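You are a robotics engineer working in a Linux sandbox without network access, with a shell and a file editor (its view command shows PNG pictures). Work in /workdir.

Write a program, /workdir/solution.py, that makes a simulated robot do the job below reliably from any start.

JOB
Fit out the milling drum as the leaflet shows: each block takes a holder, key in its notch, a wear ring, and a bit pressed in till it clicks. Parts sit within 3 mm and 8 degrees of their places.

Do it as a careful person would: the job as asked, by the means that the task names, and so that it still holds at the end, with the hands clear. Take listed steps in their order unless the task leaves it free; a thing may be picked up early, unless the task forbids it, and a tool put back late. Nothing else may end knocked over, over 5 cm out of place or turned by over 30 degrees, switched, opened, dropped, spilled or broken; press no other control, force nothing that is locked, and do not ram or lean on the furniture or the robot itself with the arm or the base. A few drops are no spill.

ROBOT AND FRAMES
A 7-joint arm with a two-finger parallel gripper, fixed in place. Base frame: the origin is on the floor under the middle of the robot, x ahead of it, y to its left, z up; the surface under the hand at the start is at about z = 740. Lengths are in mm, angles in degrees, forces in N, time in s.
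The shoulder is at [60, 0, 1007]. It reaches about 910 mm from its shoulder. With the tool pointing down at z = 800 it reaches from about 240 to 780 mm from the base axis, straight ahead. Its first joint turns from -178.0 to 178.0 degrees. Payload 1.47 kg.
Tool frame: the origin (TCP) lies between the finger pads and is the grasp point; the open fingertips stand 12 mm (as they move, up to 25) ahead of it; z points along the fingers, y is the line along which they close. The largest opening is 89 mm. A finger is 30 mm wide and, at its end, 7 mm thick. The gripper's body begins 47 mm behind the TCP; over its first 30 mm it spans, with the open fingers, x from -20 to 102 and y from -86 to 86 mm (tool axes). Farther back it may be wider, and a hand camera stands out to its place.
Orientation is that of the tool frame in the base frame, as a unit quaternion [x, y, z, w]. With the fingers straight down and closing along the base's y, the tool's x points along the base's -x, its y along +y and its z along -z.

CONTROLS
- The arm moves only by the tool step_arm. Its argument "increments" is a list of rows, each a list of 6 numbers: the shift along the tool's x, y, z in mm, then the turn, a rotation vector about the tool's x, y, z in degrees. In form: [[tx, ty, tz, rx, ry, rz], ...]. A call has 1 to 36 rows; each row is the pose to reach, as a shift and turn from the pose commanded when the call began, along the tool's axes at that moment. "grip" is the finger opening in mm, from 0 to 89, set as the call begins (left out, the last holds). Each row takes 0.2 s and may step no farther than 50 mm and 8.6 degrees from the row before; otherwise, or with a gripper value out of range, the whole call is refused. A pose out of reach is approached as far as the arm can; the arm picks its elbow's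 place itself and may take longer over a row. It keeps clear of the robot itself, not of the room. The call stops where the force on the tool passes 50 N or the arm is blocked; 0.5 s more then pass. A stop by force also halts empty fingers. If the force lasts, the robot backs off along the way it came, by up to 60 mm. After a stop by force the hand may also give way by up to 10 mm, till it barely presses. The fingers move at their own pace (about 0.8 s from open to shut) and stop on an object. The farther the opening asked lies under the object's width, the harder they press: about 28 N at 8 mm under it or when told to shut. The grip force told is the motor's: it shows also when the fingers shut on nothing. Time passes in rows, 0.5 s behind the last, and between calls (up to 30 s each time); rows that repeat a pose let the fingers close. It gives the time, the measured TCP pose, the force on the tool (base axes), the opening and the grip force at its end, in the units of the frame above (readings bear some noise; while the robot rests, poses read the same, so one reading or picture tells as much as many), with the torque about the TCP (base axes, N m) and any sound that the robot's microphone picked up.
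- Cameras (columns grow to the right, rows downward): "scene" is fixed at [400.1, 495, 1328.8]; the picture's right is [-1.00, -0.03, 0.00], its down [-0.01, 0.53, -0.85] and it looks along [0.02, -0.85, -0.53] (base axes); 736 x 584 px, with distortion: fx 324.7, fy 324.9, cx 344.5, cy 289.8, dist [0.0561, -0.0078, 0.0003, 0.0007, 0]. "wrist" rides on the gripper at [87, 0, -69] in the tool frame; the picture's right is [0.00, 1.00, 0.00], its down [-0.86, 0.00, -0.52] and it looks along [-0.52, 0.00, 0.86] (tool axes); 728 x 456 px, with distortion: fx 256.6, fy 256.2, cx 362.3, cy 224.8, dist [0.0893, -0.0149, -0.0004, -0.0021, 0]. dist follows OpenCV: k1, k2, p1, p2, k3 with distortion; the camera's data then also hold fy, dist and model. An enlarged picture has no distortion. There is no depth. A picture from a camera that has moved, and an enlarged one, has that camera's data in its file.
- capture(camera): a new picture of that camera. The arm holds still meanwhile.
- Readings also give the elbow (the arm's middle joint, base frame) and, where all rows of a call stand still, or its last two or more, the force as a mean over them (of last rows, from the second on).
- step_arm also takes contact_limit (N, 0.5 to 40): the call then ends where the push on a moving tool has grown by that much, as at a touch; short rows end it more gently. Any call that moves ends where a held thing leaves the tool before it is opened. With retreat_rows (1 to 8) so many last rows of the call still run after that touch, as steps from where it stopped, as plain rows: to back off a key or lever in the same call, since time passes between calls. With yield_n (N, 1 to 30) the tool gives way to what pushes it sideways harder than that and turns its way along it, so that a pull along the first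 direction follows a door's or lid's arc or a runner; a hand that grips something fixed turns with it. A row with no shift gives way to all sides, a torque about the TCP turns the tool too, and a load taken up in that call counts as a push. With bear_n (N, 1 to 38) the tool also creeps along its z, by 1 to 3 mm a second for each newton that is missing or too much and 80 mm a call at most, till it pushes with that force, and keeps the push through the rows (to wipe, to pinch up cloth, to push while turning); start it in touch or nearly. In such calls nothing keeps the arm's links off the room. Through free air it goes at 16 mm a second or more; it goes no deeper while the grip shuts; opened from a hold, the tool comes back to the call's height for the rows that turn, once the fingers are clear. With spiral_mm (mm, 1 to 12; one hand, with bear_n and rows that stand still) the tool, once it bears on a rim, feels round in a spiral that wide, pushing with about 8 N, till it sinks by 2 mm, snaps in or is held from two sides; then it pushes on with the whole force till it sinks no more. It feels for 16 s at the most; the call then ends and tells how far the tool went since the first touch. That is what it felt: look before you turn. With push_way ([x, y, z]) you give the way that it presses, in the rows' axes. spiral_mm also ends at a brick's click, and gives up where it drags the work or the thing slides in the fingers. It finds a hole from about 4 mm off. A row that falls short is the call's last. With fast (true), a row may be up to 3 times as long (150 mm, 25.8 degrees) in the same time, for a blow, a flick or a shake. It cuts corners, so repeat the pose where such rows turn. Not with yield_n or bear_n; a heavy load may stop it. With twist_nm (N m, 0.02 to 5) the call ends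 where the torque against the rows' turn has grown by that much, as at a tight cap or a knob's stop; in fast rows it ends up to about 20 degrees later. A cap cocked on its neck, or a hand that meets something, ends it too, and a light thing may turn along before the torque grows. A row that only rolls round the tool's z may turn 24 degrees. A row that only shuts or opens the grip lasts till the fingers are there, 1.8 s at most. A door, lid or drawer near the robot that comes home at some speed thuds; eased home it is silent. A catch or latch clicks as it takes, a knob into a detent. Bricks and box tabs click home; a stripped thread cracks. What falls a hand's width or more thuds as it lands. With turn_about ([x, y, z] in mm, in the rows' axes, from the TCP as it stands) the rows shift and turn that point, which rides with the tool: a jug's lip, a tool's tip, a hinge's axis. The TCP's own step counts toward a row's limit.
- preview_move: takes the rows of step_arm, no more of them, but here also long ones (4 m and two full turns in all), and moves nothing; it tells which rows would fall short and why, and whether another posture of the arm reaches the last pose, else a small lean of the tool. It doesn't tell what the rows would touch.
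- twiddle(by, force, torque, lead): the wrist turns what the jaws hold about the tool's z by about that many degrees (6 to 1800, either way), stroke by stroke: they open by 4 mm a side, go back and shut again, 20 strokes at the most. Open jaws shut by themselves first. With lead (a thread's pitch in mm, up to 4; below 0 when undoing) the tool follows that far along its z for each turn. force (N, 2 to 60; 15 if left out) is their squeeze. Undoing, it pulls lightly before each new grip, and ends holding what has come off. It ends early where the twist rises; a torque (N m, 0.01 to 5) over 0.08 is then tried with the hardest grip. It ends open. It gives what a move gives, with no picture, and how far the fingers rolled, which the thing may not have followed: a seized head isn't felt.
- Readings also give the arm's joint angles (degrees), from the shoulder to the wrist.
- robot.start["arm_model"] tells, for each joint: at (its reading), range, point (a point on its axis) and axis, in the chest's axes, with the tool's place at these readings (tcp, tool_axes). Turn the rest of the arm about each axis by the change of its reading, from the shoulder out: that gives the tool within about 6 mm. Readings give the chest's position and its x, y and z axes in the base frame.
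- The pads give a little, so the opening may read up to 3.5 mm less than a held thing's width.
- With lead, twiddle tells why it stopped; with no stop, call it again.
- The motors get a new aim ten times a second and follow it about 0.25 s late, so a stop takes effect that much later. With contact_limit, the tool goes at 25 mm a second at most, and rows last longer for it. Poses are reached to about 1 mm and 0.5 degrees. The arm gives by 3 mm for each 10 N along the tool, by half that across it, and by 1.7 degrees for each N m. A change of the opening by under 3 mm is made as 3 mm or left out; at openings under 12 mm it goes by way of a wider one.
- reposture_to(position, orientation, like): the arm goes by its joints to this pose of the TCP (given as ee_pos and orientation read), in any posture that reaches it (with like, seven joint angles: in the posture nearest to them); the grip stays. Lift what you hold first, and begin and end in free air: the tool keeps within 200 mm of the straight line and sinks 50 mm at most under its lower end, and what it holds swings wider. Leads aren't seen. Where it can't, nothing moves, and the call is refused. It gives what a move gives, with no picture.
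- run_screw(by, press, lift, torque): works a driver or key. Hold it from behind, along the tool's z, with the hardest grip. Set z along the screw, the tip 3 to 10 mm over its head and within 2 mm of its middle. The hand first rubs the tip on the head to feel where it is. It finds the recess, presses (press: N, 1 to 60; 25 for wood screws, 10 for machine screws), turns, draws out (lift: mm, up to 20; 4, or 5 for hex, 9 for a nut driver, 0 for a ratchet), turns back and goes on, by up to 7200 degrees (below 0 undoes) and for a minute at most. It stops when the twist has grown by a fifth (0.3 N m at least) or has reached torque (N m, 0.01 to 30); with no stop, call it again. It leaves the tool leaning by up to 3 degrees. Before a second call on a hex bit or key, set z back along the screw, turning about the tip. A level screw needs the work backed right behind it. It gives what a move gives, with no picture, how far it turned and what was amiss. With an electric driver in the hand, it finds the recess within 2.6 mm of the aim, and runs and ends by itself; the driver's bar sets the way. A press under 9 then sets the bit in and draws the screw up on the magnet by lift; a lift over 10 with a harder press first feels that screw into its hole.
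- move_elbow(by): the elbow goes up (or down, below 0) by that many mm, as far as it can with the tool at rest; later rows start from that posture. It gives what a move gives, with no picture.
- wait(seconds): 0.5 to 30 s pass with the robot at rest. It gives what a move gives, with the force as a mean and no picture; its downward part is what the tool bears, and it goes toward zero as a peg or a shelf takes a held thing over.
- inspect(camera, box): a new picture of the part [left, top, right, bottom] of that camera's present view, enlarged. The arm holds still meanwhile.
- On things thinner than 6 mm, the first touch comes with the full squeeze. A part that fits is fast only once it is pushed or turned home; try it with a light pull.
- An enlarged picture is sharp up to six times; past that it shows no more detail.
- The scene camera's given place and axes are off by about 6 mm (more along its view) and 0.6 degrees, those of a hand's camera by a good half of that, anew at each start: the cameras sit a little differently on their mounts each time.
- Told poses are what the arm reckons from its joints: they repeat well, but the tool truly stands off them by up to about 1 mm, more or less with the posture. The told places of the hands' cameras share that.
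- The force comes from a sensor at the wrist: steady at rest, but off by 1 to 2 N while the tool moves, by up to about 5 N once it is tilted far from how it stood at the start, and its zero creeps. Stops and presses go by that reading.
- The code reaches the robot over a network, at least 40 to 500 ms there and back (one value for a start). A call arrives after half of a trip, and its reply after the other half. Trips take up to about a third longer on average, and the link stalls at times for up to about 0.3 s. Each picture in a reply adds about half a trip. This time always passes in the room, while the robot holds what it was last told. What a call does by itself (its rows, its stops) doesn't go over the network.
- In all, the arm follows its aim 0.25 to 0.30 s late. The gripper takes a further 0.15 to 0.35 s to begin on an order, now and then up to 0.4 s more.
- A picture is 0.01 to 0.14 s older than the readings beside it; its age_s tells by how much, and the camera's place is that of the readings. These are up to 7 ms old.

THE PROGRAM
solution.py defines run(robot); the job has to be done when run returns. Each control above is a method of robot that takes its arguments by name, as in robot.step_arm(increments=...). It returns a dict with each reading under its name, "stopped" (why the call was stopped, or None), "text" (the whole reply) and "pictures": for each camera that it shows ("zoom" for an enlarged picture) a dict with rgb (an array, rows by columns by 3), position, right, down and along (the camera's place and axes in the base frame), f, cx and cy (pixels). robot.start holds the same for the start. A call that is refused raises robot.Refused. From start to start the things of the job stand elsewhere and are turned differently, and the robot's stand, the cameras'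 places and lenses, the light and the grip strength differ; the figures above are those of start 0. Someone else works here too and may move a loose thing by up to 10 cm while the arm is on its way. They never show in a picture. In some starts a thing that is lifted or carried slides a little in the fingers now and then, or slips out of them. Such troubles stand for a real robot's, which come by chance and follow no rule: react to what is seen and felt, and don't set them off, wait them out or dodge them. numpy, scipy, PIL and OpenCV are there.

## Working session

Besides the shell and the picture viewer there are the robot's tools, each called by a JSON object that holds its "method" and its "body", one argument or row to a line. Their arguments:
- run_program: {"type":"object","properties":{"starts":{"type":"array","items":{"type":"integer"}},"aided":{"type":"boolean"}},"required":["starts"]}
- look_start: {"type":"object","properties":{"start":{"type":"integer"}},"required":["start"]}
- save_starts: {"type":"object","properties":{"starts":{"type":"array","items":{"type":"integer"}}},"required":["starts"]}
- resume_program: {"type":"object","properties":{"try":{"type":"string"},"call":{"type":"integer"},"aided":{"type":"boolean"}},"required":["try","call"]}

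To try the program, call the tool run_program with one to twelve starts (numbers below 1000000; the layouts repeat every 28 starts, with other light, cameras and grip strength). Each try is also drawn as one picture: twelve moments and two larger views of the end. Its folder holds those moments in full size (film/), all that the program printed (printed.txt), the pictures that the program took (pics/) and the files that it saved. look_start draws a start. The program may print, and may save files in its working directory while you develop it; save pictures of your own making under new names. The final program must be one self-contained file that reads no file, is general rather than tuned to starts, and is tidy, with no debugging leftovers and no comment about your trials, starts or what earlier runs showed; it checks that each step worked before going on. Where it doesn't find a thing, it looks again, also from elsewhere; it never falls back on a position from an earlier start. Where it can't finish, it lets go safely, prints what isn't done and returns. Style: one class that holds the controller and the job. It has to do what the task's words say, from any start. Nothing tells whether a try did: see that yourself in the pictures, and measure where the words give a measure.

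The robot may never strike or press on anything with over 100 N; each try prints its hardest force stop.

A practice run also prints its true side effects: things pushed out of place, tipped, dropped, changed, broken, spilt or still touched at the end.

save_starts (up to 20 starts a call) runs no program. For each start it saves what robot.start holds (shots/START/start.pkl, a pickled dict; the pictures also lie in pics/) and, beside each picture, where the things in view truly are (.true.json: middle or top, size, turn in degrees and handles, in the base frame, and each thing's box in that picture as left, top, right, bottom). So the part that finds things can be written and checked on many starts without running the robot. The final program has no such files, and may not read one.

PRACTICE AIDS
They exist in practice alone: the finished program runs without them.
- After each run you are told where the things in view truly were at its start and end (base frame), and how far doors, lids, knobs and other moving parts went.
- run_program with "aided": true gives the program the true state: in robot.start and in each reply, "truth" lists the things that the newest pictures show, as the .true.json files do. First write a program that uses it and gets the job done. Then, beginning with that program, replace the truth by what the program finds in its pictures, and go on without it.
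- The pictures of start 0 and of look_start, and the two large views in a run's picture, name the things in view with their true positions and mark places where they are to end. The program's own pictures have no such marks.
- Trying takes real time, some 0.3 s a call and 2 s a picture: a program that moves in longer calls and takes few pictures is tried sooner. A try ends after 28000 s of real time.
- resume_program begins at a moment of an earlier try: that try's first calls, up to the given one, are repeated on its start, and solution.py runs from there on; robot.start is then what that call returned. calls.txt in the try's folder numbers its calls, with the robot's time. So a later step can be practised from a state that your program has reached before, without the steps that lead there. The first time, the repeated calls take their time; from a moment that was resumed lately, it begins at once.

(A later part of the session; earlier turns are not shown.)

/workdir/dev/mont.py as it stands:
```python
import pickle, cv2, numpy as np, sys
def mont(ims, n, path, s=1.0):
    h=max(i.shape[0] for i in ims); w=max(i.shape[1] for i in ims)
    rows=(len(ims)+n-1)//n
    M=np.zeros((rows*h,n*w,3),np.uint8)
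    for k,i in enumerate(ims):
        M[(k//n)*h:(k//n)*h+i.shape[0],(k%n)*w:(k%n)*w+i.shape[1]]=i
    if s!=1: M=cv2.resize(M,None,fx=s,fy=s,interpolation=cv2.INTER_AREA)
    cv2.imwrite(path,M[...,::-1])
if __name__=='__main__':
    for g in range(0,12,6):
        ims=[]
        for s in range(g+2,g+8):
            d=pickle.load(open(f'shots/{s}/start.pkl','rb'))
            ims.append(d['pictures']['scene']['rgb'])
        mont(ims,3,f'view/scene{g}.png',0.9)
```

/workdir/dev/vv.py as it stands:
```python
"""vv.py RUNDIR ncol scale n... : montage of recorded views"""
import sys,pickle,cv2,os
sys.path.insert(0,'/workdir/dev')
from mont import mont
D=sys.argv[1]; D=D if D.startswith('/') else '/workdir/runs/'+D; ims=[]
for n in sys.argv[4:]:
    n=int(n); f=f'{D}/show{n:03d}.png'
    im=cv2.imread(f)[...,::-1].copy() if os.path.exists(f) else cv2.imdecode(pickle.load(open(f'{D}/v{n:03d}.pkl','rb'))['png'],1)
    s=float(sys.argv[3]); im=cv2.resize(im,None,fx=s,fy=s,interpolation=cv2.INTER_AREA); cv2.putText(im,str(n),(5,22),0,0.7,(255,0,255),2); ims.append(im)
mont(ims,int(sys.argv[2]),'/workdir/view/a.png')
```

{"method": "run_program", "body": {
  "starts": [123,124,125,126,127,128,129,130,131,132,133,134]
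}}

```text
start 123: the program ran to its end; ended at 1140 s after 601 calls; force stops 0; side effects: none; picture: runs/043_start123/film.png
truly, at the start (base frame, mm): bit holder middle [282.0, 210.0, 781.0], turned 173.0 degrees; wear ring middle [614.0, -119.0, 745.0], turned -125.0 degrees; bit holder middle [286.0, 467.0, 781.0], turned -93.0 degrees; wear ring middle [579.0, -396.0, 745.0], turned -140.0 degrees; bit holder middle [439.0, 306.0, 772.0], turned 51.0 degrees; wear ring middle [456.0, -375.0, 745.0], turned -3.0 degrees; bit holder middle [570.0, 259.0, 781.0], turned 176.0 degrees; wear ring middle [260.0, -87.0, 745.0], turned -68.0 degrees; cutter bit middle [285.0, 30.0, 759.0], turned -179.0 degrees; cutter bit middle [283.0, -312.0, 759.0], turned 47.0 degrees; cutter bit middle [331.0, -236.0, 759.0], turned -138.0 degrees; cutter bit middle [501.0, -123.0, 762.0], turned -42.0 degrees; bit block middle [490.0, -235.0, 760.0], turned -90.0 degrees
truly, at the end (base frame, mm): bit holder middle [429.0, 140.0, 874.0], turned -90.0 degrees; wear ring middle [491.0, -20.0, 892.0], turned -22.0 degrees; bit holder middle [466.0, 60.0, 865.0], turned -89.0 degrees; wear ring middle [412.0, 140.0, 911.0], turned 26.0 degrees; bit holder middle [393.0, 220.0, 879.0], turned -90.0 degrees; wear ring middle [452.0, 60.0, 903.0], turned 44.0 degrees; bit holder middle [500.0, -20.0, 852.0], turned -90.0 degrees; wear ring middle [372.0, 220.0, 914.0], turned -43.0 degrees; cutter bit middle [366.0, 219.0, 922.0], turned -7.0 degrees; cutter bit middle [489.0, -20.0, 901.0], turned 18.0 degrees; cutter bit middle [449.0, 60.0, 913.0], turned 9.0 degrees; cutter bit middle [408.0, 140.0, 919.0], turned 15.0 degrees; leaflet middle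 [780.0, 56.0, 873.0], turned -83.0 degrees; bit block middle [490.0, -235.0, 760.0], turned -90.0 degrees
Setback: the holder's key doesn't show.
Setback: the holder slipped out of the fingers.
Setback: the holder slipped out of the fingers.
Setback: the ring slipped out of the fingers.
The drum is fitted out.

start 124: the program ran to its end; ended at 1161 s after 572 calls; force stops 0; side effects: none; picture: runs/043_start124/film.png
truly, at the start (base frame, mm): bit holder middle [339.0, 122.0, 781.0], turned -166.0 degrees; wear ring middle [296.0, 22.0, 745.0], turned -178.0 degrees; bit holder middle [491.0, 508.0, 765.0], turned -23.0 degrees; wear ring middle [317.0, -201.0, 745.0], turned 65.0 degrees; bit holder middle [286.0, -29.0, 760.0], turned -99.0 degrees; wear ring middle [403.0, -373.0, 745.0], turned 166.0 degrees; bit holder middle [335.0, 389.0, 781.0], turned 162.0 degrees; wear ring middle [391.0, -266.0, 745.0], turned -172.0 degrees; cutter bit middle [753.0, -50.0, 759.0], turned 43.0 degrees; cutter bit middle [744.0, -133.0, 759.0], turned 50.0 degrees; cutter bit middle [402.0, -381.0, 768.0], turned -167.0 degrees; cutter bit middle [669.0, -369.0, 759.0], turned -50.0 degrees
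truly, at the end (base frame, mm): bit holder middle [551.0, -120.0, 853.0], turned -90.0 degrees; wear ring middle [462.0, 40.0, 911.0], turned 120.0 degrees; bit holder middle [479.0, 40.0, 874.0], turned -90.0 degrees; wear ring middle [502.0, -40.0, 903.0], turned 97.0 degrees; bit holder middle [443.0, 120.0, 879.0], turned -89.0 degrees; wear ring middle [421.0, 120.0, 914.0], turned -127.0 degrees; bit holder middle [516.0, -40.0, 865.0], turned -90.0 degrees; wear ring middle [542.0, -120.0, 892.0], turned -8.0 degrees; cutter bit middle [458.0, 40.0, 919.0], turned 43.0 degrees; cutter bit middle [500.0, -40.0, 913.0], turned 35.0 degrees; cutter bit middle [540.0, -120.0, 903.0], turned -114.0 degrees; cutter bit middle [416.0, 120.0, 922.0], turned 14.0 degrees; bit block middle [668.0, -252.0, 760.0], turned -80.0 degrees
The drum is fitted out.

start 125: the program ran to its end; ended at 923 s after 531 calls; force stops 0; side effects: none; picture: runs/043_start125/film.png
truly, at the start (base frame, mm): bit holder middle [158.0, 370.0, 781.0], turned 1.0 degrees; wear ring middle [649.0, 35.0, 745.0], turned 76.0 degrees; bit holder middle [115.0, 447.0, 781.0], turned -20.0 degrees; wear ring middle [267.0, 304.0, 745.0], turned 1.0 degrees; bit holder middle [-3.0, 569.0, 781.0], turned -141.0 degrees; wear ring middle [804.0, 215.0, 745.0], turned 49.0 degrees; bit holder middle [258.0, 690.0, 760.0], turned -121.0 degrees; wear ring middle [420.0, 90.0, 745.0], turned 9.0 degrees; cutter bit middle [819.0, 170.0, 759.0], turned 61.0 degrees; cutter bit middle [489.0, 160.0, 759.0], turned -104.0 degrees; cutter bit middle [736.0, 296.0, 759.0], turned 18.0 degrees; cutter bit middle [535.0, 187.0, 759.0], turned -93.0 degrees; bit block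 middle [689.0, 164.0, 760.0], turned -53.0 degrees
truly, at the end (base frame, mm): bit holder middle [509.0, 340.0, 853.0], turned -45.0 degrees; wear ring middle [419.0, 362.0, 904.0], turned 0.0 degrees; bit holder middle [428.0, 372.0, 865.0], turned -44.0 degrees; wear ring middle [334.0, 391.0, 911.0], turned 136.0 degrees; bit holder middle [346.0, 403.0, 874.0], turned -45.0 degrees; wear ring middle [249.0, 418.0, 914.0], turned -94.0 degrees; bit holder middle [263.0, 433.0, 879.0], turned -45.0 degrees; wear ring middle [503.0, 333.0, 892.0], turned -52.0 degrees; cutter bit middle [245.0, 415.0, 922.0], turned 57.0 degrees; cutter bit middle [416.0, 360.0, 913.0], turned 81.0 degrees; cutter bit middle [331.0, 388.0, 919.0], turned 45.0 degrees; cutter bit middle [501.0, 332.0, 903.0], turned 106.0 degrees; leaflet middle [516.0, 590.0, 873.0], turned -45.0 degrees
Setback: the bit doesn't sit right.
The drum is fitted out.

start 126: the program ran to its end; ended at 897 s after 497 calls; force stops 0; side effects: none; picture: runs/043_start126/film.png
truly, at the start (base frame, mm): bit holder middle [115.0, 596.0, 781.0], turned -91.0 degrees; wear ring middle [555.0, 10.0, 745.0], turned 131.0 degrees; bit holder middle [362.0, 577.0, 781.0], turned 157.0 degrees; wear ring middle [365.0, 159.0, 745.0], turned -120.0 degrees; bit holder middle [227.0, 616.0, 781.0], turned -98.0 degrees; wear ring middle [322.0, 254.0, 745.0], turned 166.0 degrees; bit holder middle [53.0, 469.0, 781.0], turned -70.0 degrees; wear ring middle [721.0, 150.0, 745.0], turned 101.0 degrees; cutter bit middle [443.0, 176.0, 759.0], turned -153.0 degrees; cutter bit middle [537.0, 432.0, 759.0], turned 93.0 degrees; cutter bit middle [582.0, 353.0, 759.0],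 turned 149.0 degrees; cutter bit middle [539.0, 93.0, 759.0], turned -1.0 degrees
truly, at the end (base frame, mm): bit holder middle [311.0, 438.0, 874.0], turned -44.0 degrees; wear ring middle [298.0, 426.0, 911.0], turned -159.0 degrees; bit holder middle [474.0, 375.0, 852.0], turned -45.0 degrees; wear ring middle [383.0, 398.0, 904.0], turned -103.0 degrees; bit holder middle [393.0, 407.0, 865.0], turned -45.0 degrees; wear ring middle [468.0, 369.0, 892.0], turned 107.0 degrees; bit holder middle [228.0, 469.0, 879.0], turned -45.0 degrees; wear ring middle [213.0, 454.0, 914.0], turned 170.0 degrees; cutter bit middle [381.0, 395.0, 913.0], turned 104.0 degrees; cutter bit middle [210.0, 450.0, 922.0], turned 49.0 degrees; cutter bit middle [296.0, 423.0, 919.0], turned 19.0 degrees; cutter bit middle [466.0, 368.0, 902.0], turned -24.0 degrees
The drum is fitted out.

start 127: the program ran to its end; ended at 984 s after 549 calls; force stops 0; side effects: none; picture: runs/043_start127/film.png
truly, at the start (base frame, mm): bit holder middle [387.0, 105.0, 781.0], turned 109.0 degrees; wear ring middle [480.0, -349.0, 745.0], turned -104.0 degrees; bit holder middle [467.0, 201.0, 761.0], turned -169.0 degrees; wear ring middle [407.0, -23.0, 745.0], turned 138.0 degrees; bit holder middle [612.0, 201.0, 781.0], turned -96.0 degrees; wear ring middle [516.0, -583.0, 745.0], turned -29.0 degrees; bit holder middle [581.0, 275.0, 781.0], turned -120.0 degrees; wear ring middle [635.0, -493.0, 745.0], turned 55.0 degrees; cutter bit middle [745.0, -77.0, 759.0], turned -132.0 degrees; cutter bit middle [346.0, -465.0, 759.0], turned 173.0 degrees; cutter bit middle [572.0, -531.0, 759.0], turned -154.0 degrees; cutter bit middle [386.0, -217.0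, 759.0], turned -36.0 degrees
truly, at the end (base frame, mm): bit holder middle [601.0, -170.0, 853.0], turned -89.0 degrees; wear ring middle [591.0, -170.0, 892.0], turned 106.0 degrees; bit holder middle [492.0, 70.0, 879.0], turned -89.0 degrees; wear ring middle [471.0, 70.0, 914.0], turned -74.0 degrees; bit holder middle [566.0, -90.0, 865.0], turned -89.0 degrees; wear ring middle [552.0, -90.0, 904.0], turned -31.0 degrees; bit holder middle [529.0, -10.0, 874.0], turned -89.0 degrees; wear ring middle [512.0, -10.0, 911.0], turned -6.0 degrees; cutter bit middle [590.0, -170.0, 902.0], turned -100.0 degrees; cutter bit middle [549.0, -90.0, 913.0], turned 36.0 degrees; cutter bit middle [508.0, -10.0, 920.0], turned 30.0 degrees; cutter bit middle [466.0, 70.0, 922.0], turned 10.0 degrees; leaflet middle [865.0, 21.0, 873.0], turned -76.0 degrees; bit block middle [590.0, -384.0, 760.0], turned -90.0 degrees
Setback: the holder slipped out of the fingers.
Setback: the ring slipped out of the fingers.
The drum is fitted out.

start 128: the program ran to its end; ended at 987 s after 610 calls; force stops 0; side effects: none; picture: runs/043_start128/film.png
truly, at the start (base frame, mm): bit holder middle [210.0, 544.0, 781.0], turned -135.0 degrees; wear ring middle [557.0, 139.0, 745.0], turned -123.0 degrees; bit holder middle [70.0, 732.0, 781.0], turned -179.0 degrees; wear ring middle [600.0, -17.0, 745.0], turned 110.0 degrees; bit holder middle [275.0, 628.0, 781.0], turned -11.0 degrees; wear ring middle [428.0, 191.0, 745.0], turned -144.0 degrees; bit holder middle [155.0, 395.0, 781.0], turned 128.0 degrees; wear ring middle [781.0, 68.0, 745.0], turned -5.0 degrees; cutter bit middle [342.0, 282.0, 759.0], turned -77.0 degrees; cutter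 bit middle [770.0, 346.0, 759.0], turned -52.0 degrees; cutter bit middle [637.0, 149.0, 759.0], turned -95.0 degrees; cutter bit middle [590.0, 20.0, 759.0], turned 103.0 degrees
truly, at the end (base frame, mm): bit holder middle [463.0, 407.0, 865.0], turned -45.0 degrees; wear ring middle [454.0, 398.0, 903.0], turned -22.0 degrees; bit holder middle [299.0, 469.0, 879.0], turned -45.0 degrees; wear ring middle [369.0, 426.0, 911.0], turned -93.0 degrees; bit holder middle [545.0, 375.0, 852.0], turned -45.0 degrees; wear ring middle [538.0, 369.0, 892.0], turned -128.0 degrees; bit holder middle [381.0, 438.0, 874.0], turned -44.0 degrees; wear ring middle [284.0, 454.0, 914.0], turned 156.0 degrees; cutter bit middle [366.0, 423.0, 920.0], turned 33.0 degrees; cutter bit middle [280.0, 450.0, 922.0], turned 103.0 degrees; cutter bit middle [537.0, 368.0, 902.0], turned 17.0 degrees; cutter bit middle [452.0, 395.0, 913.0], turned 168.0 degrees; leaflet middle [573.0, 650.0, 873.0], turned -39.0 degrees; bit block middle [771.0, 245.0, 760.0], turned -27.0 degrees
Setback: the bit slipped out of the fingers.
Setback: the bit slipped out of the fingers.
The drum is fitted out.

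start 129: the program ran to its end; ended at 833 s after 507 calls; force stops 0; side effects: none; picture: runs/043_start129/film.png
truly, at the start (base frame, mm): bit holder middle [385.0, 231.0, 781.0], turned 109.0 degrees; wear ring middle [273.0, 42.0, 745.0], turned 77.0 degrees; bit holder middle [286.0, 273.0, 781.0], turned 105.0 degrees; wear ring middle [460.0, -253.0, 745.0], turned 163.0 degrees; bit holder middle [534.0, 399.0, 781.0], turned -47.0 degrees; wear ring middle [316.0, -202.0, 745.0], turned 125.0 degrees; bit holder middle [248.0, 115.0, 781.0], turned 152.0 degrees; wear ring middle [423.0, -380.0, 745.0], turned 140.0 degrees; cutter bit middle [479.0, -249.0, 769.0], turned -122.0 degrees; cutter bit middle [559.0, -208.0, 759.0], turned -51.0 degrees; cutter bit middle [447.0, -318.0, 759.0], turned -162.0 degrees; cutter bit middle [266.0, -319.0, 759.0], turned -113.0 degrees; leaflet middle [751.0, 6.0, 873.0], turned -94.0 degrees
truly, at the end (base frame, mm): bit holder middle [500.0, -120.0, 852.0], turned -89.0 degrees; wear ring middle [412.0, 40.0, 911.0], turned -89.0 degrees; bit holder middle [429.0, 40.0, 874.0], turned -89.0 degrees; wear ring middle [371.0, 120.0, 914.0], turned -35.0 degrees; bit holder middle [466.0, -40.0, 865.0], turned -90.0 degrees; wear ring middle [491.0, -120.0, 892.0], turned -173.0 degrees; bit holder middle [393.0, 120.0, 879.0], turned -91.0 degrees; wear ring middle [452.0, -40.0, 903.0], turned 82.0 degrees; cutter bit middle [408.0, 40.0, 919.0], turned 5.0 degrees; cutter bit middle [366.0, 120.0, 922.0], turned 24.0 degrees; cutter bit middle [489.0, -120.0, 901.0], turned -95.0 degrees; cutter bit middle [449.0, -40.0, 913.0], turned 42.0 degrees; leaflet middle [751.0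, 6.0, 873.0], turned -94.0 degrees; bit block middle [567.0, -325.0, 760.0], turned -107.0 degrees
The drum is fitted out.

start 130: the program ran to its end; ended at 1192 s after 606 calls; force stops 0; side effects: none; picture: runs/043_start130/film.png
truly, at the start (base frame, mm): bit holder middle [394.0, 349.0, 791.0], turned -42.0 degrees; wear ring middle [340.0, -146.0, 745.0], turned -127.0 degrees; bit holder middle [539.0, 373.0, 783.0], turned -121.0 degrees; wear ring middle [354.0, -287.0, 745.0], turned -148.0 degrees; bit holder middle [278.0, 534.0, 781.0], turned -86.0 degrees; wear ring middle [333.0, 61.0, 745.0], turned 108.0 degrees; bit holder middle [592.0, 417.0, 781.0], turned -177.0 degrees; wear ring middle [482.0, -147.0, 745.0], turned 62.0 degrees; cutter bit middle [335.0, -146.0, 763.0], turned 102.0 degrees; cutter bit middle [456.0, -175.0, 759.0], turned 44.0 degrees; cutter bit middle [293.0, -82.0, 759.0], turned -176.0 degrees; cutter bit middle [539.0, -106.0, 759.0], turned 67.0 degrees; bit block middle [572.0, -239.0, 760.0], turned -115.0 degrees
truly, at the end (base frame, mm): bit holder middle [479.0, 190.0, 874.0], turned -91.0 degrees; wear ring middle [462.0, 190.0, 911.0], turned -97.0 degrees; bit holder middle [443.0, 270.0, 879.0], turned -90.0 degrees; wear ring middle [541.0, 30.0, 892.0], turned 122.0 degrees; bit holder middle [516.0, 110.0, 865.0], turned -90.0 degrees; wear ring middle [502.0, 110.0, 903.0], turned 140.0 degrees; bit holder middle [551.0, 30.0, 853.0], turned -89.0 degrees; wear ring middle [422.0, 270.0, 914.0], turned -12.0 degrees; cutter bit middle [458.0, 190.0, 920.0], turned 2.0 degrees; cutter bit middle [540.0, 30.0, 902.0], turned -101.0 degrees; cutter bit middle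 [417.0, 270.0, 922.0], turned -34.0 degrees; cutter bit middle [500.0, 110.0, 913.0], turned 20.0 degrees; leaflet middle [802.0, 155.0, 873.0], turned -109.0 degrees
Setback: the holder's key doesn't show.
Setback: the fingers didn't get a true hold of the ring.
Setback: the ring isn't where it was.
The drum is fitted out.

start 131: the program ran to its end; ended at 838 s after 512 calls; force stops 0; side effects: none; picture: runs/043_start131/film.png
truly, at the start (base frame, mm): bit holder middle [241.0, 658.0, 781.0], turned -120.0 degrees; wear ring middle [389.0, 132.0, 745.0], turned 74.0 degrees; bit holder middle [360.0, 582.0, 781.0], turned -172.0 degrees; wear ring middle [855.0, 177.0, 745.0], turned -121.0 degrees; bit holder middle [180.0, 379.0, 781.0], turned -42.0 degrees; wear ring middle [815.0, 352.0, 745.0], turned 172.0 degrees; bit holder middle [95.0, 401.0, 760.0], turned -32.0 degrees; wear ring middle [580.0, 76.0, 745.0], turned 140.0 degrees; cutter bit middle [494.0, 98.0, 759.0], turned 32.0 degrees; cutter bit middle [627.0, -27.0, 759.0], turned -36.0 degrees; cutter bit middle [424.0, 102.0, 759.0], turned 8.0 degrees; cutter bit middle [816.0, 360.0, 768.0], turned -20.0 degrees; holder block middle [152.0, 577.0, 758.0], turned -45.0 degrees
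truly, at the end (base frame, mm): bit holder middle [346.0, 403.0, 874.0], turned -45.0 degrees; wear ring middle [503.0, 333.0, 892.0], turned -137.0 degrees; bit holder middle [509.0, 340.0, 852.0], turned -44.0 degrees; wear ring middle [334.0, 391.0, 911.0], turned 11.0 degrees; bit holder middle [428.0, 372.0, 865.0], turned -45.0 degrees; wear ring middle [248.0, 418.0, 914.0], turned -26.0 degrees; bit holder middle [263.0, 433.0, 879.0], turned -45.0 degrees; wear ring middle [419.0, 362.0, 903.0], turned 152.0 degrees; cutter bit middle [331.0, 388.0, 920.0], turned 49.0 degrees; cutter bit middle [417.0, 360.0, 914.0], turned 48.0 degrees; cutter bit middle [245.0, 415.0, 922.0], turned 53.0 degrees; cutter bit middle [501.0, 332.0, 901.0], turned -83.0 degrees; leaflet middle [568.0, 689.0, 873.0], turned -36.0 degrees; bit block middle [654.0, 180.0, 760.0], turned -45.0 degrees
The drum is fitted out.

start 132: the program ran to its end; ended at 1504 s after 830 calls; force stops 0; side effects: none; picture: runs/043_start132/film.png
truly, at the start (base frame, mm): bit holder middle [349.0, 164.0, 781.0], turned -23.0 degrees; wear ring middle [323.0, -54.0, 745.0], turned -33.0 degrees; bit holder middle [476.0, 244.0, 791.0], turned 60.0 degrees; wear ring middle [490.0, -453.0, 745.0], turned 109.0 degrees; bit holder middle [628.0, 207.0, 781.0], turned -99.0 degrees; wear ring middle [381.0, -261.0, 745.0], turned -169.0 degrees; bit holder middle [622.0, 285.0, 781.0], turned 131.0 degrees; wear ring middle [395.0, -180.0, 745.0], turned 114.0 degrees; cutter bit middle [596.0, -315.0, 788.0], turned -164.0 degrees; cutter bit middle [437.0, -354.0, 759.0], turned -95.0 degrees; cutter bit middle [435.0, -173.0, 760.0], turned -88.0 degrees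; cutter bit middle [703.0, -231.0, 789.0], turned 65.0 degrees; holder block middle [460.0, 385.0, 758.0], turned -90.0 degrees
truly, at the end (base frame, mm): wear ring middle [421.0, 170.0, 914.0], turned 85.0 degrees; bit holder middle [442.0, 170.0, 879.0], turned -90.0 degrees; wear ring middle [502.0, 10.0, 903.0], turned 110.0 degrees; bit holder middle [550.0, -70.0, 852.0], turned -89.0 degrees; wear ring middle [541.0, -70.0, 892.0], turned -112.0 degrees; bit holder middle [516.0, 10.0, 865.0], turned -90.0 degrees; wear ring middle [395.0, -180.0, 745.0], turned 114.0 degrees; cutter bit middle [415.0, 169.0, 922.0], turned 99.0 degrees; cutter bit middle [499.0, 10.0, 913.0], turned 58.0 degrees; cutter bit middle [435.0, -173.0, 760.0], turned -88.0 degrees; cutter bit middle [540.0, -70.0, 902.0], turned 133.0 degrees; bit block middle [614.0, -227.0, 760.0], turned -71.0 degrees; leaflet middle [855.0, 67.0, 873.0], turned -102.0 degrees
Setback: the holder slipped out of the fingers.
Setback: the holder slipped out of the fingers.
Setback: the holder slipped out of the fingers.
Setback: the holder slipped out of the fingers.
Setback: the holder isn't where it was.
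Setback: had to look for a holder.
Setback: had to look for a holder.
Setback: had to look for a holder.
Setback: had to look for a holder.
Setback: had to look for a holder.
Not done: the holder of block 3, the ring of block 3, the bit of block 3.

start 133: the program ran to its end; ended at 911 s after 519 calls; force stops 0; side effects: none; picture: runs/043_start133/film.png
truly, at the start (base frame, mm): bit holder middle [597.0, 426.0, 781.0], turned 14.0 degrees; wear ring middle [331.0, -275.0, 745.0], turned 66.0 degrees; bit holder middle [628.0, 261.0, 781.0], turned -153.0 degrees; wear ring middle [374.0, -177.0, 745.0], turned 93.0 degrees; bit holder middle [283.0, 225.0, 781.0], turned -170.0 degrees; wear ring middle [412.0, -366.0, 745.0], turned 48.0 degrees; bit holder middle [493.0, 559.0, 781.0], turned -96.0 degrees; wear ring middle [332.0, -72.0, 745.0], turned -159.0 degrees; cutter bit middle [359.0, 22.0, 759.0], turned 83.0 degrees; cutter bit middle [643.0, -239.0, 759.0], turned 15.0 degrees; cutter bit middle [310.0, -166.0, 759.0], turned -79.0 degrees; cutter bit middle [298.0, -114.0, 759.0], turned 102.0 degrees; bit block middle [541.0, -196.0, 760.0], turned -112.0 degrees
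truly, at the end (base frame, mm): bit holder middle [479.0, 140.0, 874.0], turned -90.0 degrees; wear ring middle [462.0, 140.0, 911.0], turned 172.0 degrees; bit holder middle [551.0, -20.0, 853.0], turned -89.0 degrees; wear ring middle [542.0, -20.0, 892.0], turned 18.0 degrees; bit holder middle [516.0, 60.0, 865.0], turned -91.0 degrees; wear ring middle [502.0, 60.0, 903.0], turned 82.0 degrees; bit holder middle [443.0, 220.0, 879.0], turned -90.0 degrees; wear ring middle [422.0, 220.0, 914.0], turned 56.0 degrees; cutter bit middle [417.0, 220.0, 922.0], turned 23.0 degrees; cutter bit middle [540.0, -20.0, 902.0], turned -84.0 degrees; cutter bit middle [499.0, 60.0, 913.0], turned 134.0 degrees; cutter bit middle [458.0, 140.0, 920.0], turned -56.0 degrees; bit block middle [541.0, -196.0, 760.0], turned -112.0 degrees; leaflet middle [851.0, 148.0, 873.0], turned -86.0 degrees
Setback: the fingers didn't get a true hold of the ring.
Setback: the ring isn't where it was.
The drum is fitted out.

start 134: the program ran to its end; ended at 935 s after 526 calls; force stops 0; side effects: none; picture: runs/043_start134/film.png
truly, at the start (base frame, mm): bit holder middle [124.0, 496.0, 781.0], turned 123.0 degrees; wear ring middle [519.0, 20.0, 745.0], turned -157.0 degrees; bit holder middle [228.0, 483.0, 781.0], turned 172.0 degrees; wear ring middle [629.0, 378.0, 745.0], turned 142.0 degrees; bit holder middle [227.0, 279.0, 781.0], turned 89.0 degrees; wear ring middle [350.0, 184.0, 745.0], turned -168.0 degrees; bit holder middle [209.0, 685.0, 781.0], turned 23.0 degrees; wear ring middle [778.0, -24.0, 745.0], turned 132.0 degrees; cutter bit middle [490.0, -8.0, 759.0], turned -172.0 degrees; cutter bit middle [611.0, -85.0, 759.0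], turned 136.0 degrees; cutter bit middle [533.0, 144.0, 759.0], turned -77.0 degrees; cutter bit middle [784.0, 211.0, 759.0], turned -49.0 degrees; bit block middle [665.0, 132.0, 760.0], turned -36.0 degrees
truly, at the end (base frame, mm): bit holder middle [463.0, 336.0, 865.0], turned -45.0 degrees; wear ring middle [369.0, 355.0, 911.0], turned -126.0 degrees; bit holder middle [299.0, 398.0, 879.0], turned -45.0 degrees; wear ring middle [538.0, 298.0, 892.0], turned 99.0 degrees; bit holder middle [545.0, 304.0, 852.0], turned -44.0 degrees; wear ring middle [454.0, 327.0, 903.0], turned 158.0 degrees; bit holder middle [381.0, 367.0, 874.0], turned -46.0 degrees; wear ring middle [284.0, 383.0, 914.0], turned -36.0 degrees; cutter bit middle [537.0, 297.0, 901.0], turned 4.0 degrees; cutter bit middle [452.0, 325.0, 913.0], turned 85.0 degrees; cutter bit middle [280.0, 379.0, 922.0], turned 123.0 degrees; cutter bit middle [366.0, 352.0, 920.0], turned 75.0 degrees; leaflet middle [692.0, 562.0, 873.0], turned -43.0 degrees; bit block middle [665.0, 132.0, 760.0], turned -36.0 degrees
Setback: the holder isn't where it was.
Setback: the holder's key doesn't show.
The drum is fitted out.
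```

```bash
cd /workdir/dev; python3 s.py 043 132 | head -70
```

```text
# 043_start132
   ( 49 [49 v20] plan fit holder at [630. 207. 741.] tilt 0 cost 0.4 pitch 0 w44 goal [565. -70. 814.] 1.0 )
[60 v21] climbed [-0.5 0.2 -0.5][-0. 0. 0.1] [3.0, -0.0, -3.0, 0.0, -1.0, -0.0, 0.0]
   ( 81 [81 v27] plan fit holder at [620. 283. 740.] tilt 0 cost 0.7 pitch 15 w44 goal [534. 10. 828.] 0.9 )
[93 v28] climbed [-0.1 0.2 -1.1][0.1 -0.3 -0.1] [1.0, 0.0, -1.0, -0.0, 0.0, 1.0, -0.0]
   ( 113 [113 v34] plan fit holder at [350. 165. 741.] tilt 0 cost 1.7 pitch 30 w44 goal [502. 90. 839.] 0.9 )
[125] heard thud
[125] STOP stopped in row 6: the held thing left the tool; the commanded pose is now the measured one
[126] heard thud
[126 v35] !!! the holder slipped out of the fingers [-38. 49. 208.]
[156 v49] found [1, 0, 0]
   ( 177 [177 v55] plan fit holder at [474. 245. 750.] tilt 0 cost 1.4 pitch 30 w44 goal [502. 90. 839.] 0.9 )
[187] STOP the held thing left the tool; the commanded pose is now the measured one
[188 v56] !!! the holder slipped out of the fingers [52. 213. 149.]
[220 v70] found [1, 0, 0]
[247 v76] key 25.96 18.00
   ( 247 [247 v76] plan fit holder at [590. 277. 762.] tilt 90 cost 4.0 pitch 75 w44 goal [502. 90. 839.] 0.9 )
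[259] STOP the held thing left the tool; the commanded pose is now the measured one
[260 v77] !!! the holder slipped out of the fingers [117. 198. 92.]
[291 v91] found [1, 0, 0]
   ( 318 [318 v97] plan fit holder at [645. 184. 762.] tilt 90 cost 2.0 pitch 90 w44 goal [469. 170. 847.] 0.8 )
[329] STOP the held thing left the tool; the commanded pose is now the measured one
[330 v98] !!! the holder slipped out of the fingers [146. 211. 97.]
[366 v108] plan shift holder at [609. 189. 762.] tilt 90 cost 7.1 pitch -60 w44 goal [660. 380. 739.] 1.0
   ( 402 [402 v114] plan fit holder at [660. 381. 740.] tilt 0 cost 1.8 pitch 30 w49 goal [469. 170. 847.] 0.8 )
[414 v115] climbed [-0.6 -0.9 0.4][0. 0.3 -0.2] [-3.0, -0.0, 3.0, 1.0, 0.0, -1.0, -1.0]
[433 v120] refit holder 0.37 [1.8 3. 0.2][3.8 -1.7 -0. ]
[433 v120] second thoughts 0.45 [-13.2 -17.4 3.1][-3.6 9.6 6.6]
[438 v121] refit holder 0.28 [-0. 0. 0.][-0. -0. -0.]
[438 v121] !!! the holder isn't where it was [57. 187. 122.]
[470 v135] found [1, 0, 0]
[490 v145] found [1, 0, 0]
[490 v145] !!! had to look for a holder [97. -411. 395.]
[510 v155] found [1, 0, 0]
[510 v155] !!! had to look for a holder [98. -410. 396.]
[530 v165] found [1, 0, 0]
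[530 v165] !!! had to look for a holder [99. -410. 395.]
[550 v175] found [1, 0, 0]
[550 v175] !!! had to look for a holder [97. -410. 395.]
[570 v185] found [1, 0, 0]
[570 v185] !!! had to look for a holder [98. -410. 395.]
   ( 594 [594 v191] plan fit ring at [381. -261. 740.] tilt 2 cost 0.5 pitch 0 w44 goal [544. -70. 888.] 1.0 )
[603 v192] climbed [0.2 -1.6 1. ][-0.3 -0.1 0.2] [-2.0, -0.0, 3.0, 0.0, -0.0, -0.0, 1.0]
[607 v193] spiral [0.2 0.5 -4. ][-0.4 -0.5 -1.4] None
   ( 619 [619 v196] plan fit ring at [489. -452. 740.] tilt 0 cost 1.4 pitch 8 w44 goal [505. 10. 899.] 0.9 )
[628 v197] climbed [0.2 0.1 -0.4][0.1 -0.1 -0.2] [-15.0, -1.0, 15.0, -0.0, 7.0, 0.0, -5.0]
[633 v199] in [3.5 -5. 4.1][-0.2 -0.5 -0.3] [0.8, -2.0, 1.2]
   ( 663 [663 v207] plan fit ring at [323. -54. 740.] tilt 1 cost 5.6 pitch 30 w44 goal [426. 170. 911.] 0.8 )
[676 v208] climbed [-0. 0. 0.][0.3 -0.3 0.2] [-24.0, -1.0, 22.0, -0.0, 10.0, 0.0, -8.0]
   ( 705 [705 v216] plan fit bit at [703. -231. 740.] tilt 0 cost 1.3 pitch 0 w38 goal [553. -70. 855.] 1.0 )
[717 v217] climbed [0.4 -0.7 0.6][-0.1 -0. -0.1] [-4.0, -0.0, 4.0, 0.0, 1.0, -0.0, -1.0]
   ( 743 [743 v221] plan fit bit at [441. -306. 759.] tilt 89 cost 2.3 pitch 90 w38 goal [518. 10. 868.] 0.9 )
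[755 v222] climbed [-1.6 2.2 0.4][0.4 0.4 0.3] [-6.0, 0.0, 9.0, -1.0, -3.0, 3.0, 3.0]
   ( 782 [782 v226] plan fit bit at [595. -315. 740.] tilt 1 cost 2.0 pitch 30 w38 goal [445. 170. 882.] 0.8 )
[793 v227] climbed [0.5 -1.3 0.2][-0.1 0.1 0.2] [-33.0, -4.0, 29.0, -0.0, 15.0, 1.0, -13.0]
[821 v231] check bit 3 0.79 [2.2 0.7 0.2] 1.23
```

View /workdir/runs/043_start132/film.png

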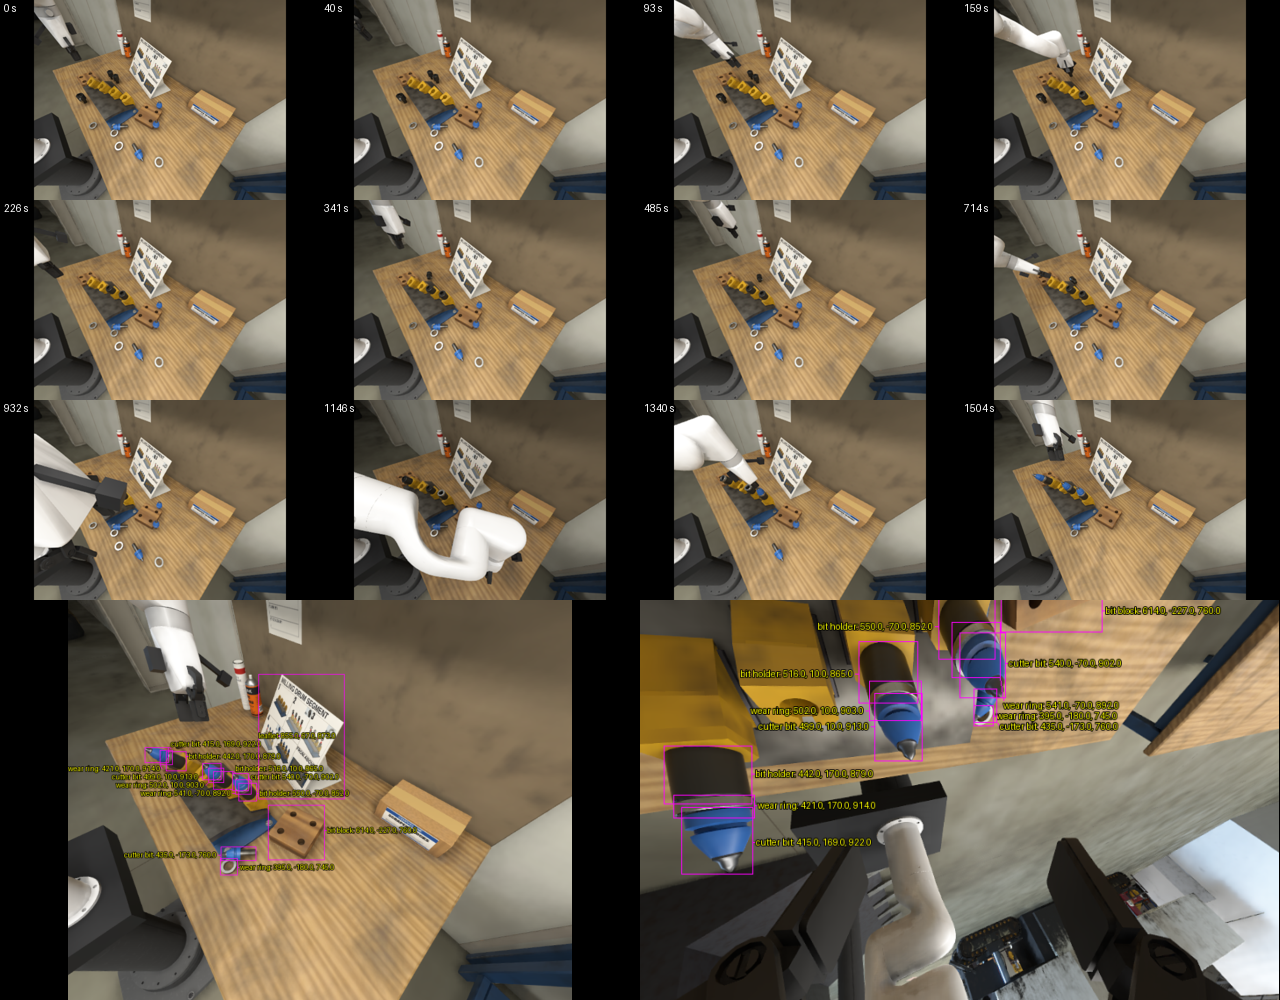

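```bash
cd /workdir/dev; grep -n "v3[5-9]\]\|v4[0-9]\]\|v10[0-9]\]\|v11[89]\]\|v12[0-9]\]" ../runs/043_start132/log.txt | cut -c1-150 | head -50; python3 vv.py 043_start132 3 0.65 36 37 38 39 118 119 120 121 122
```

```text
55:[119 v35] refit holder 0.79 [-0.2  0.2 -0.4][-0.  -0.2 -0. ]
56:[120 v35] down [-0.1  0.2 -0.1][-0.1  0.1 -0.1] None
57:[121 v35] grip 44.00 44.00 [0.5, 1.5, 0.8]
58:[122 v35] lift 43.50 [1.0, 1.4, -5.3] None [ 0.  0. 30.]
59:[122 v35] carry [[-144.0, 128.0, 98.0], [-144.0, 128.0, 196.0], [-51.0, 50.0
63:[126 v35] !!! the holder slipped out of the fingers [-38.  49. 208.]
64:[156 v49] refit bit 0.75 [0.1 0.  0.1][ 0.1 -0.1  0. ]
65:[156 v49] refit bit 0.76 [-0.6  1.5  0. ][ 0.7  0.4 -0. ]
66:[156 v49] refit bit 0.75 [-0.3 -0.4 -0. ][-0.2  0.2 -0. ]
67:[156 v49] refit bit 0.69 [-0.2 -0.5  1.2][-0.3 -0.1  0. ]
68:[156 v49] refit holder 0.78 [-0.  -0.1 -0. ][-0.1  0.1 -0. ]
69:[156 v49] refit ring 0.83 [ 0.1  0.1 -0.6][ 0.3 -0.9  0. ]
70:[156 v49] refit ring 0.89 [ 0.3  0.  -0.1][ 0.1 -1.2 -0. ]
71:[156 v49] refit ring 0.85 [ 0.1 -0.2 -0.4][ 0.1 -0.6  0. ]
72:[156 v49] refit ring 0.84 [ 0.1 -0.1 -0.4][-0.1 -0.8  0. ]
73:[156 v49] seated holder 2 0.26 [-0.3 -0.1 32.5][-0.8  0.6 -0. ]
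74:[156 v49] seated holder 3 0.19 [ 0.2 -0.  27. ][ 0.6  0.4 -0. ]
75:[156 v49] found [1, 0, 0]
156:[340 v102] try holder 0.64 [609. 239. 761.]
157:[340 v102] try holder 0.46 [560. 202. 763.]
158:[340 v102] found [0, 0, 0]
160:[348 v104] seat 0.84 [0.1 0.1 0.3][-0. -0.  0.] 75
161:[348 v104] check holder 1 0.76 [0.7 0.2 0.1] 0.63
162:[348 v104] seat 0.87 [0.1 0.  0.3][-0. -0. -0.] 72
163:[348 v104] check holder 0 0.82 [-0.4 -0.  -0.3] 0.13
164:[361 v107] refit holder 0.72 [-0.1 -0.9 -0.6][0.  0.4 0. ]
165:[366 v108] refit holder 0.76 [-0. -0.  0.][ 0. -0.  0.]
166:[366 v108] key 41.63 3.00
167:[366 v108] refit holder 0.74 [-0.   0.3  0.1][ 0.3  0.  -0.8]
169:[366 v108] plan shift holder at [609. 189. 762.] tilt 90 cost 7.1 pitch -60 w44 goal [660. 380. 739.] 1.0
170:[372 v109] refit holder 0.69 [-0.2  0.2 -0.3][-0.  0. -0.]
171:[373 v109] down [ 0.2  0.5 -0.2][-0.2 -0.  -0.3] None
172:[374 v109] grip 43.50 44.00 [-0.1, 1.6, 1.2]
173:[375 v109] lift 43.50 [-1.0, 1.5, -4.7] None [ 0.  0. 30.]
194:[433 v120] refit holder 0.37 [1.8 3.  0.2][ 3.8 -1.7 -0. ]
195:[433 v120] second thoughts 0.45 [-13.2 -17.4   3.1][-3.6  9.6  6.6]
196:[438 v121] refit holder 0.28 [-0.  0.  0.][-0. -0. -0.]
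197:[438 v121] !!! the holder isn't where it was [ 57. 187. 122.]
```

View /workdir/view/a.png

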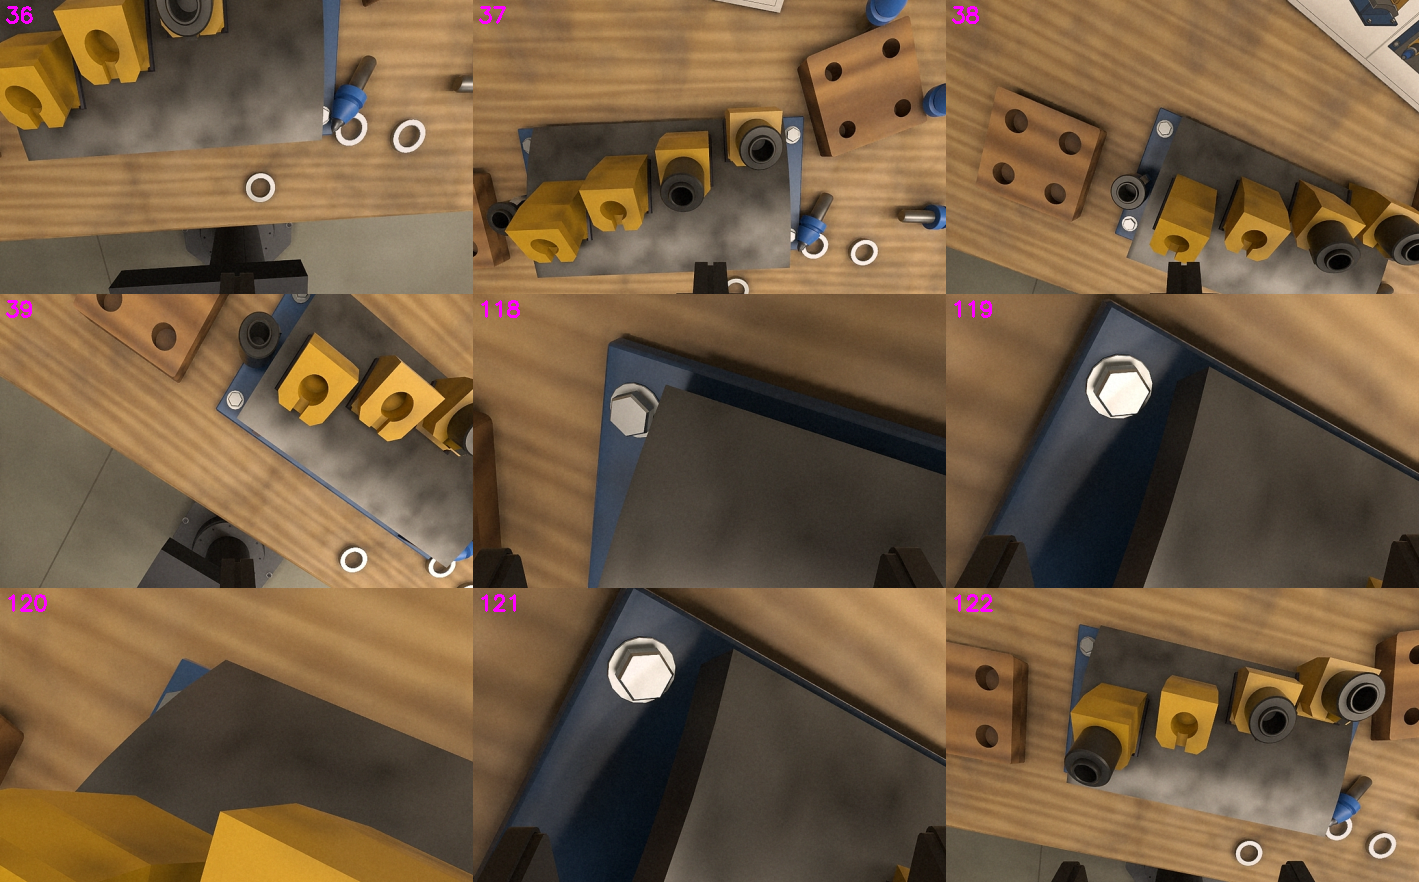

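```bash
cd /workdir/dev; ls ../runs/043_start132/film; python3 vv.py 043_start132 3 0.65 40 41 42 43 44 45 46 47 48 49; grep -n "thud" -B1 -A1 ../runs/043_start132/log.txt | cut -c1-140; grep -n "carry" ../runs/043_start132/log.txt | sed -n 3p
```

```text
00_0s.png
01_40s.png
02_93s.png
03_159s.png
04_226s.png
05_341s.png
06_485s.png
07_714s.png
08_932s.png
09_1146s.png
10_1340s.png
11_1504s.png
59-[122 v35] carry [[-144.0, 128.0, 98.0], [-144.0, 128.0, 196.0], [-51.0, 50.0
60:[125] heard thud
61-[125] STOP stopped in row 6: the held thing left the tool; the commanded pose is now the measured one
62:[126] heard thud
63-[126 v35] !!! the holder slipped out of the fingers [-38.  49. 208.]
59:[122 v35] carry [[-144.0, 128.0, 98.0], [-144.0, 128.0, 196.0], [-51.0, 50.0
```

View /workdir/view/a.png

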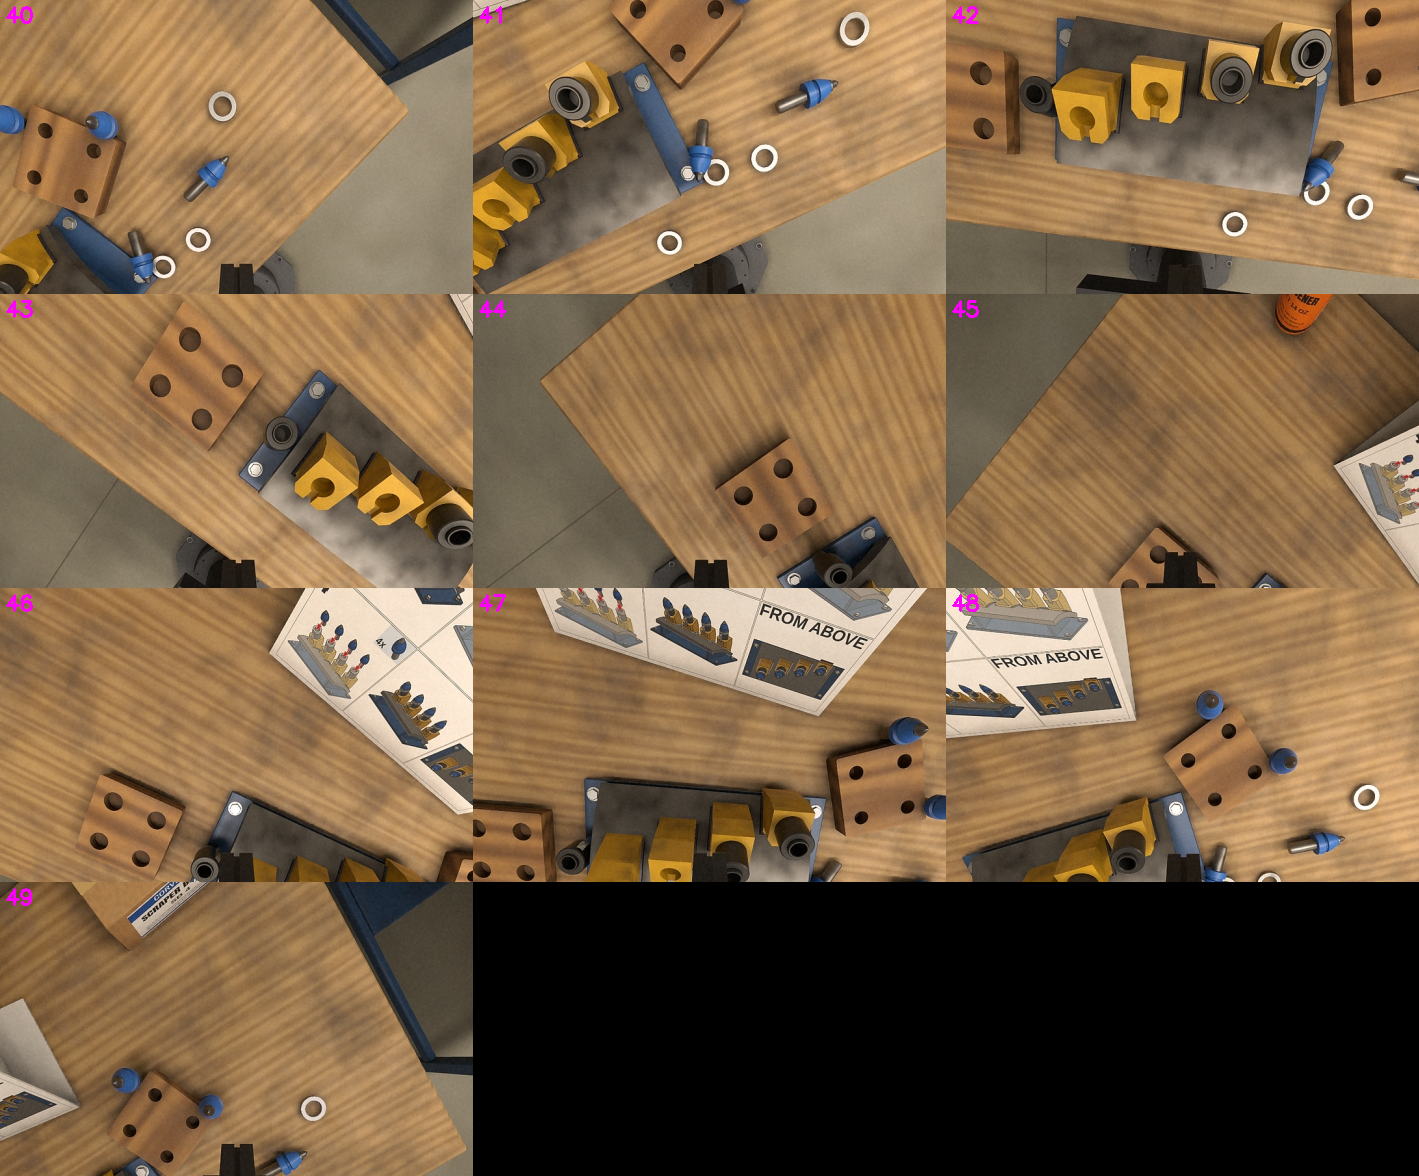

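```bash
cd /workdir/runs/043_start132/film; python3 -c "
import cv2,numpy as np
a=[cv2.imread(f) for f in ('03_159s.png','04_226s.png','06_485s.png','11_1504s.png')]
print(a[0].shape)
a=[cv2.resize(x[100:,:int(x.shape[1]*0.6)],None,fx=1.6,fy=1.6,interpolation=cv2.INTER_CUBIC) for x in a]
im=np.vstack([np.hstack(a[:2]),np.hstack(a[2:])]); im=(255*(im/255)**0.7).astype('u1'); cv2.imwrite('/workdir/view/a.png',im); print(im.shape)"; sed -n 122,127p ../calls.txt
```

```text
(400, 640, 3)
(960, 1228, 3)
122 215.7 s step_arm
123 217.4 s step_arm
124 219.6 s reposture_to
125 221.4 s step_arm
126 223.0 s step_arm
127 224.2 s step_arm
```

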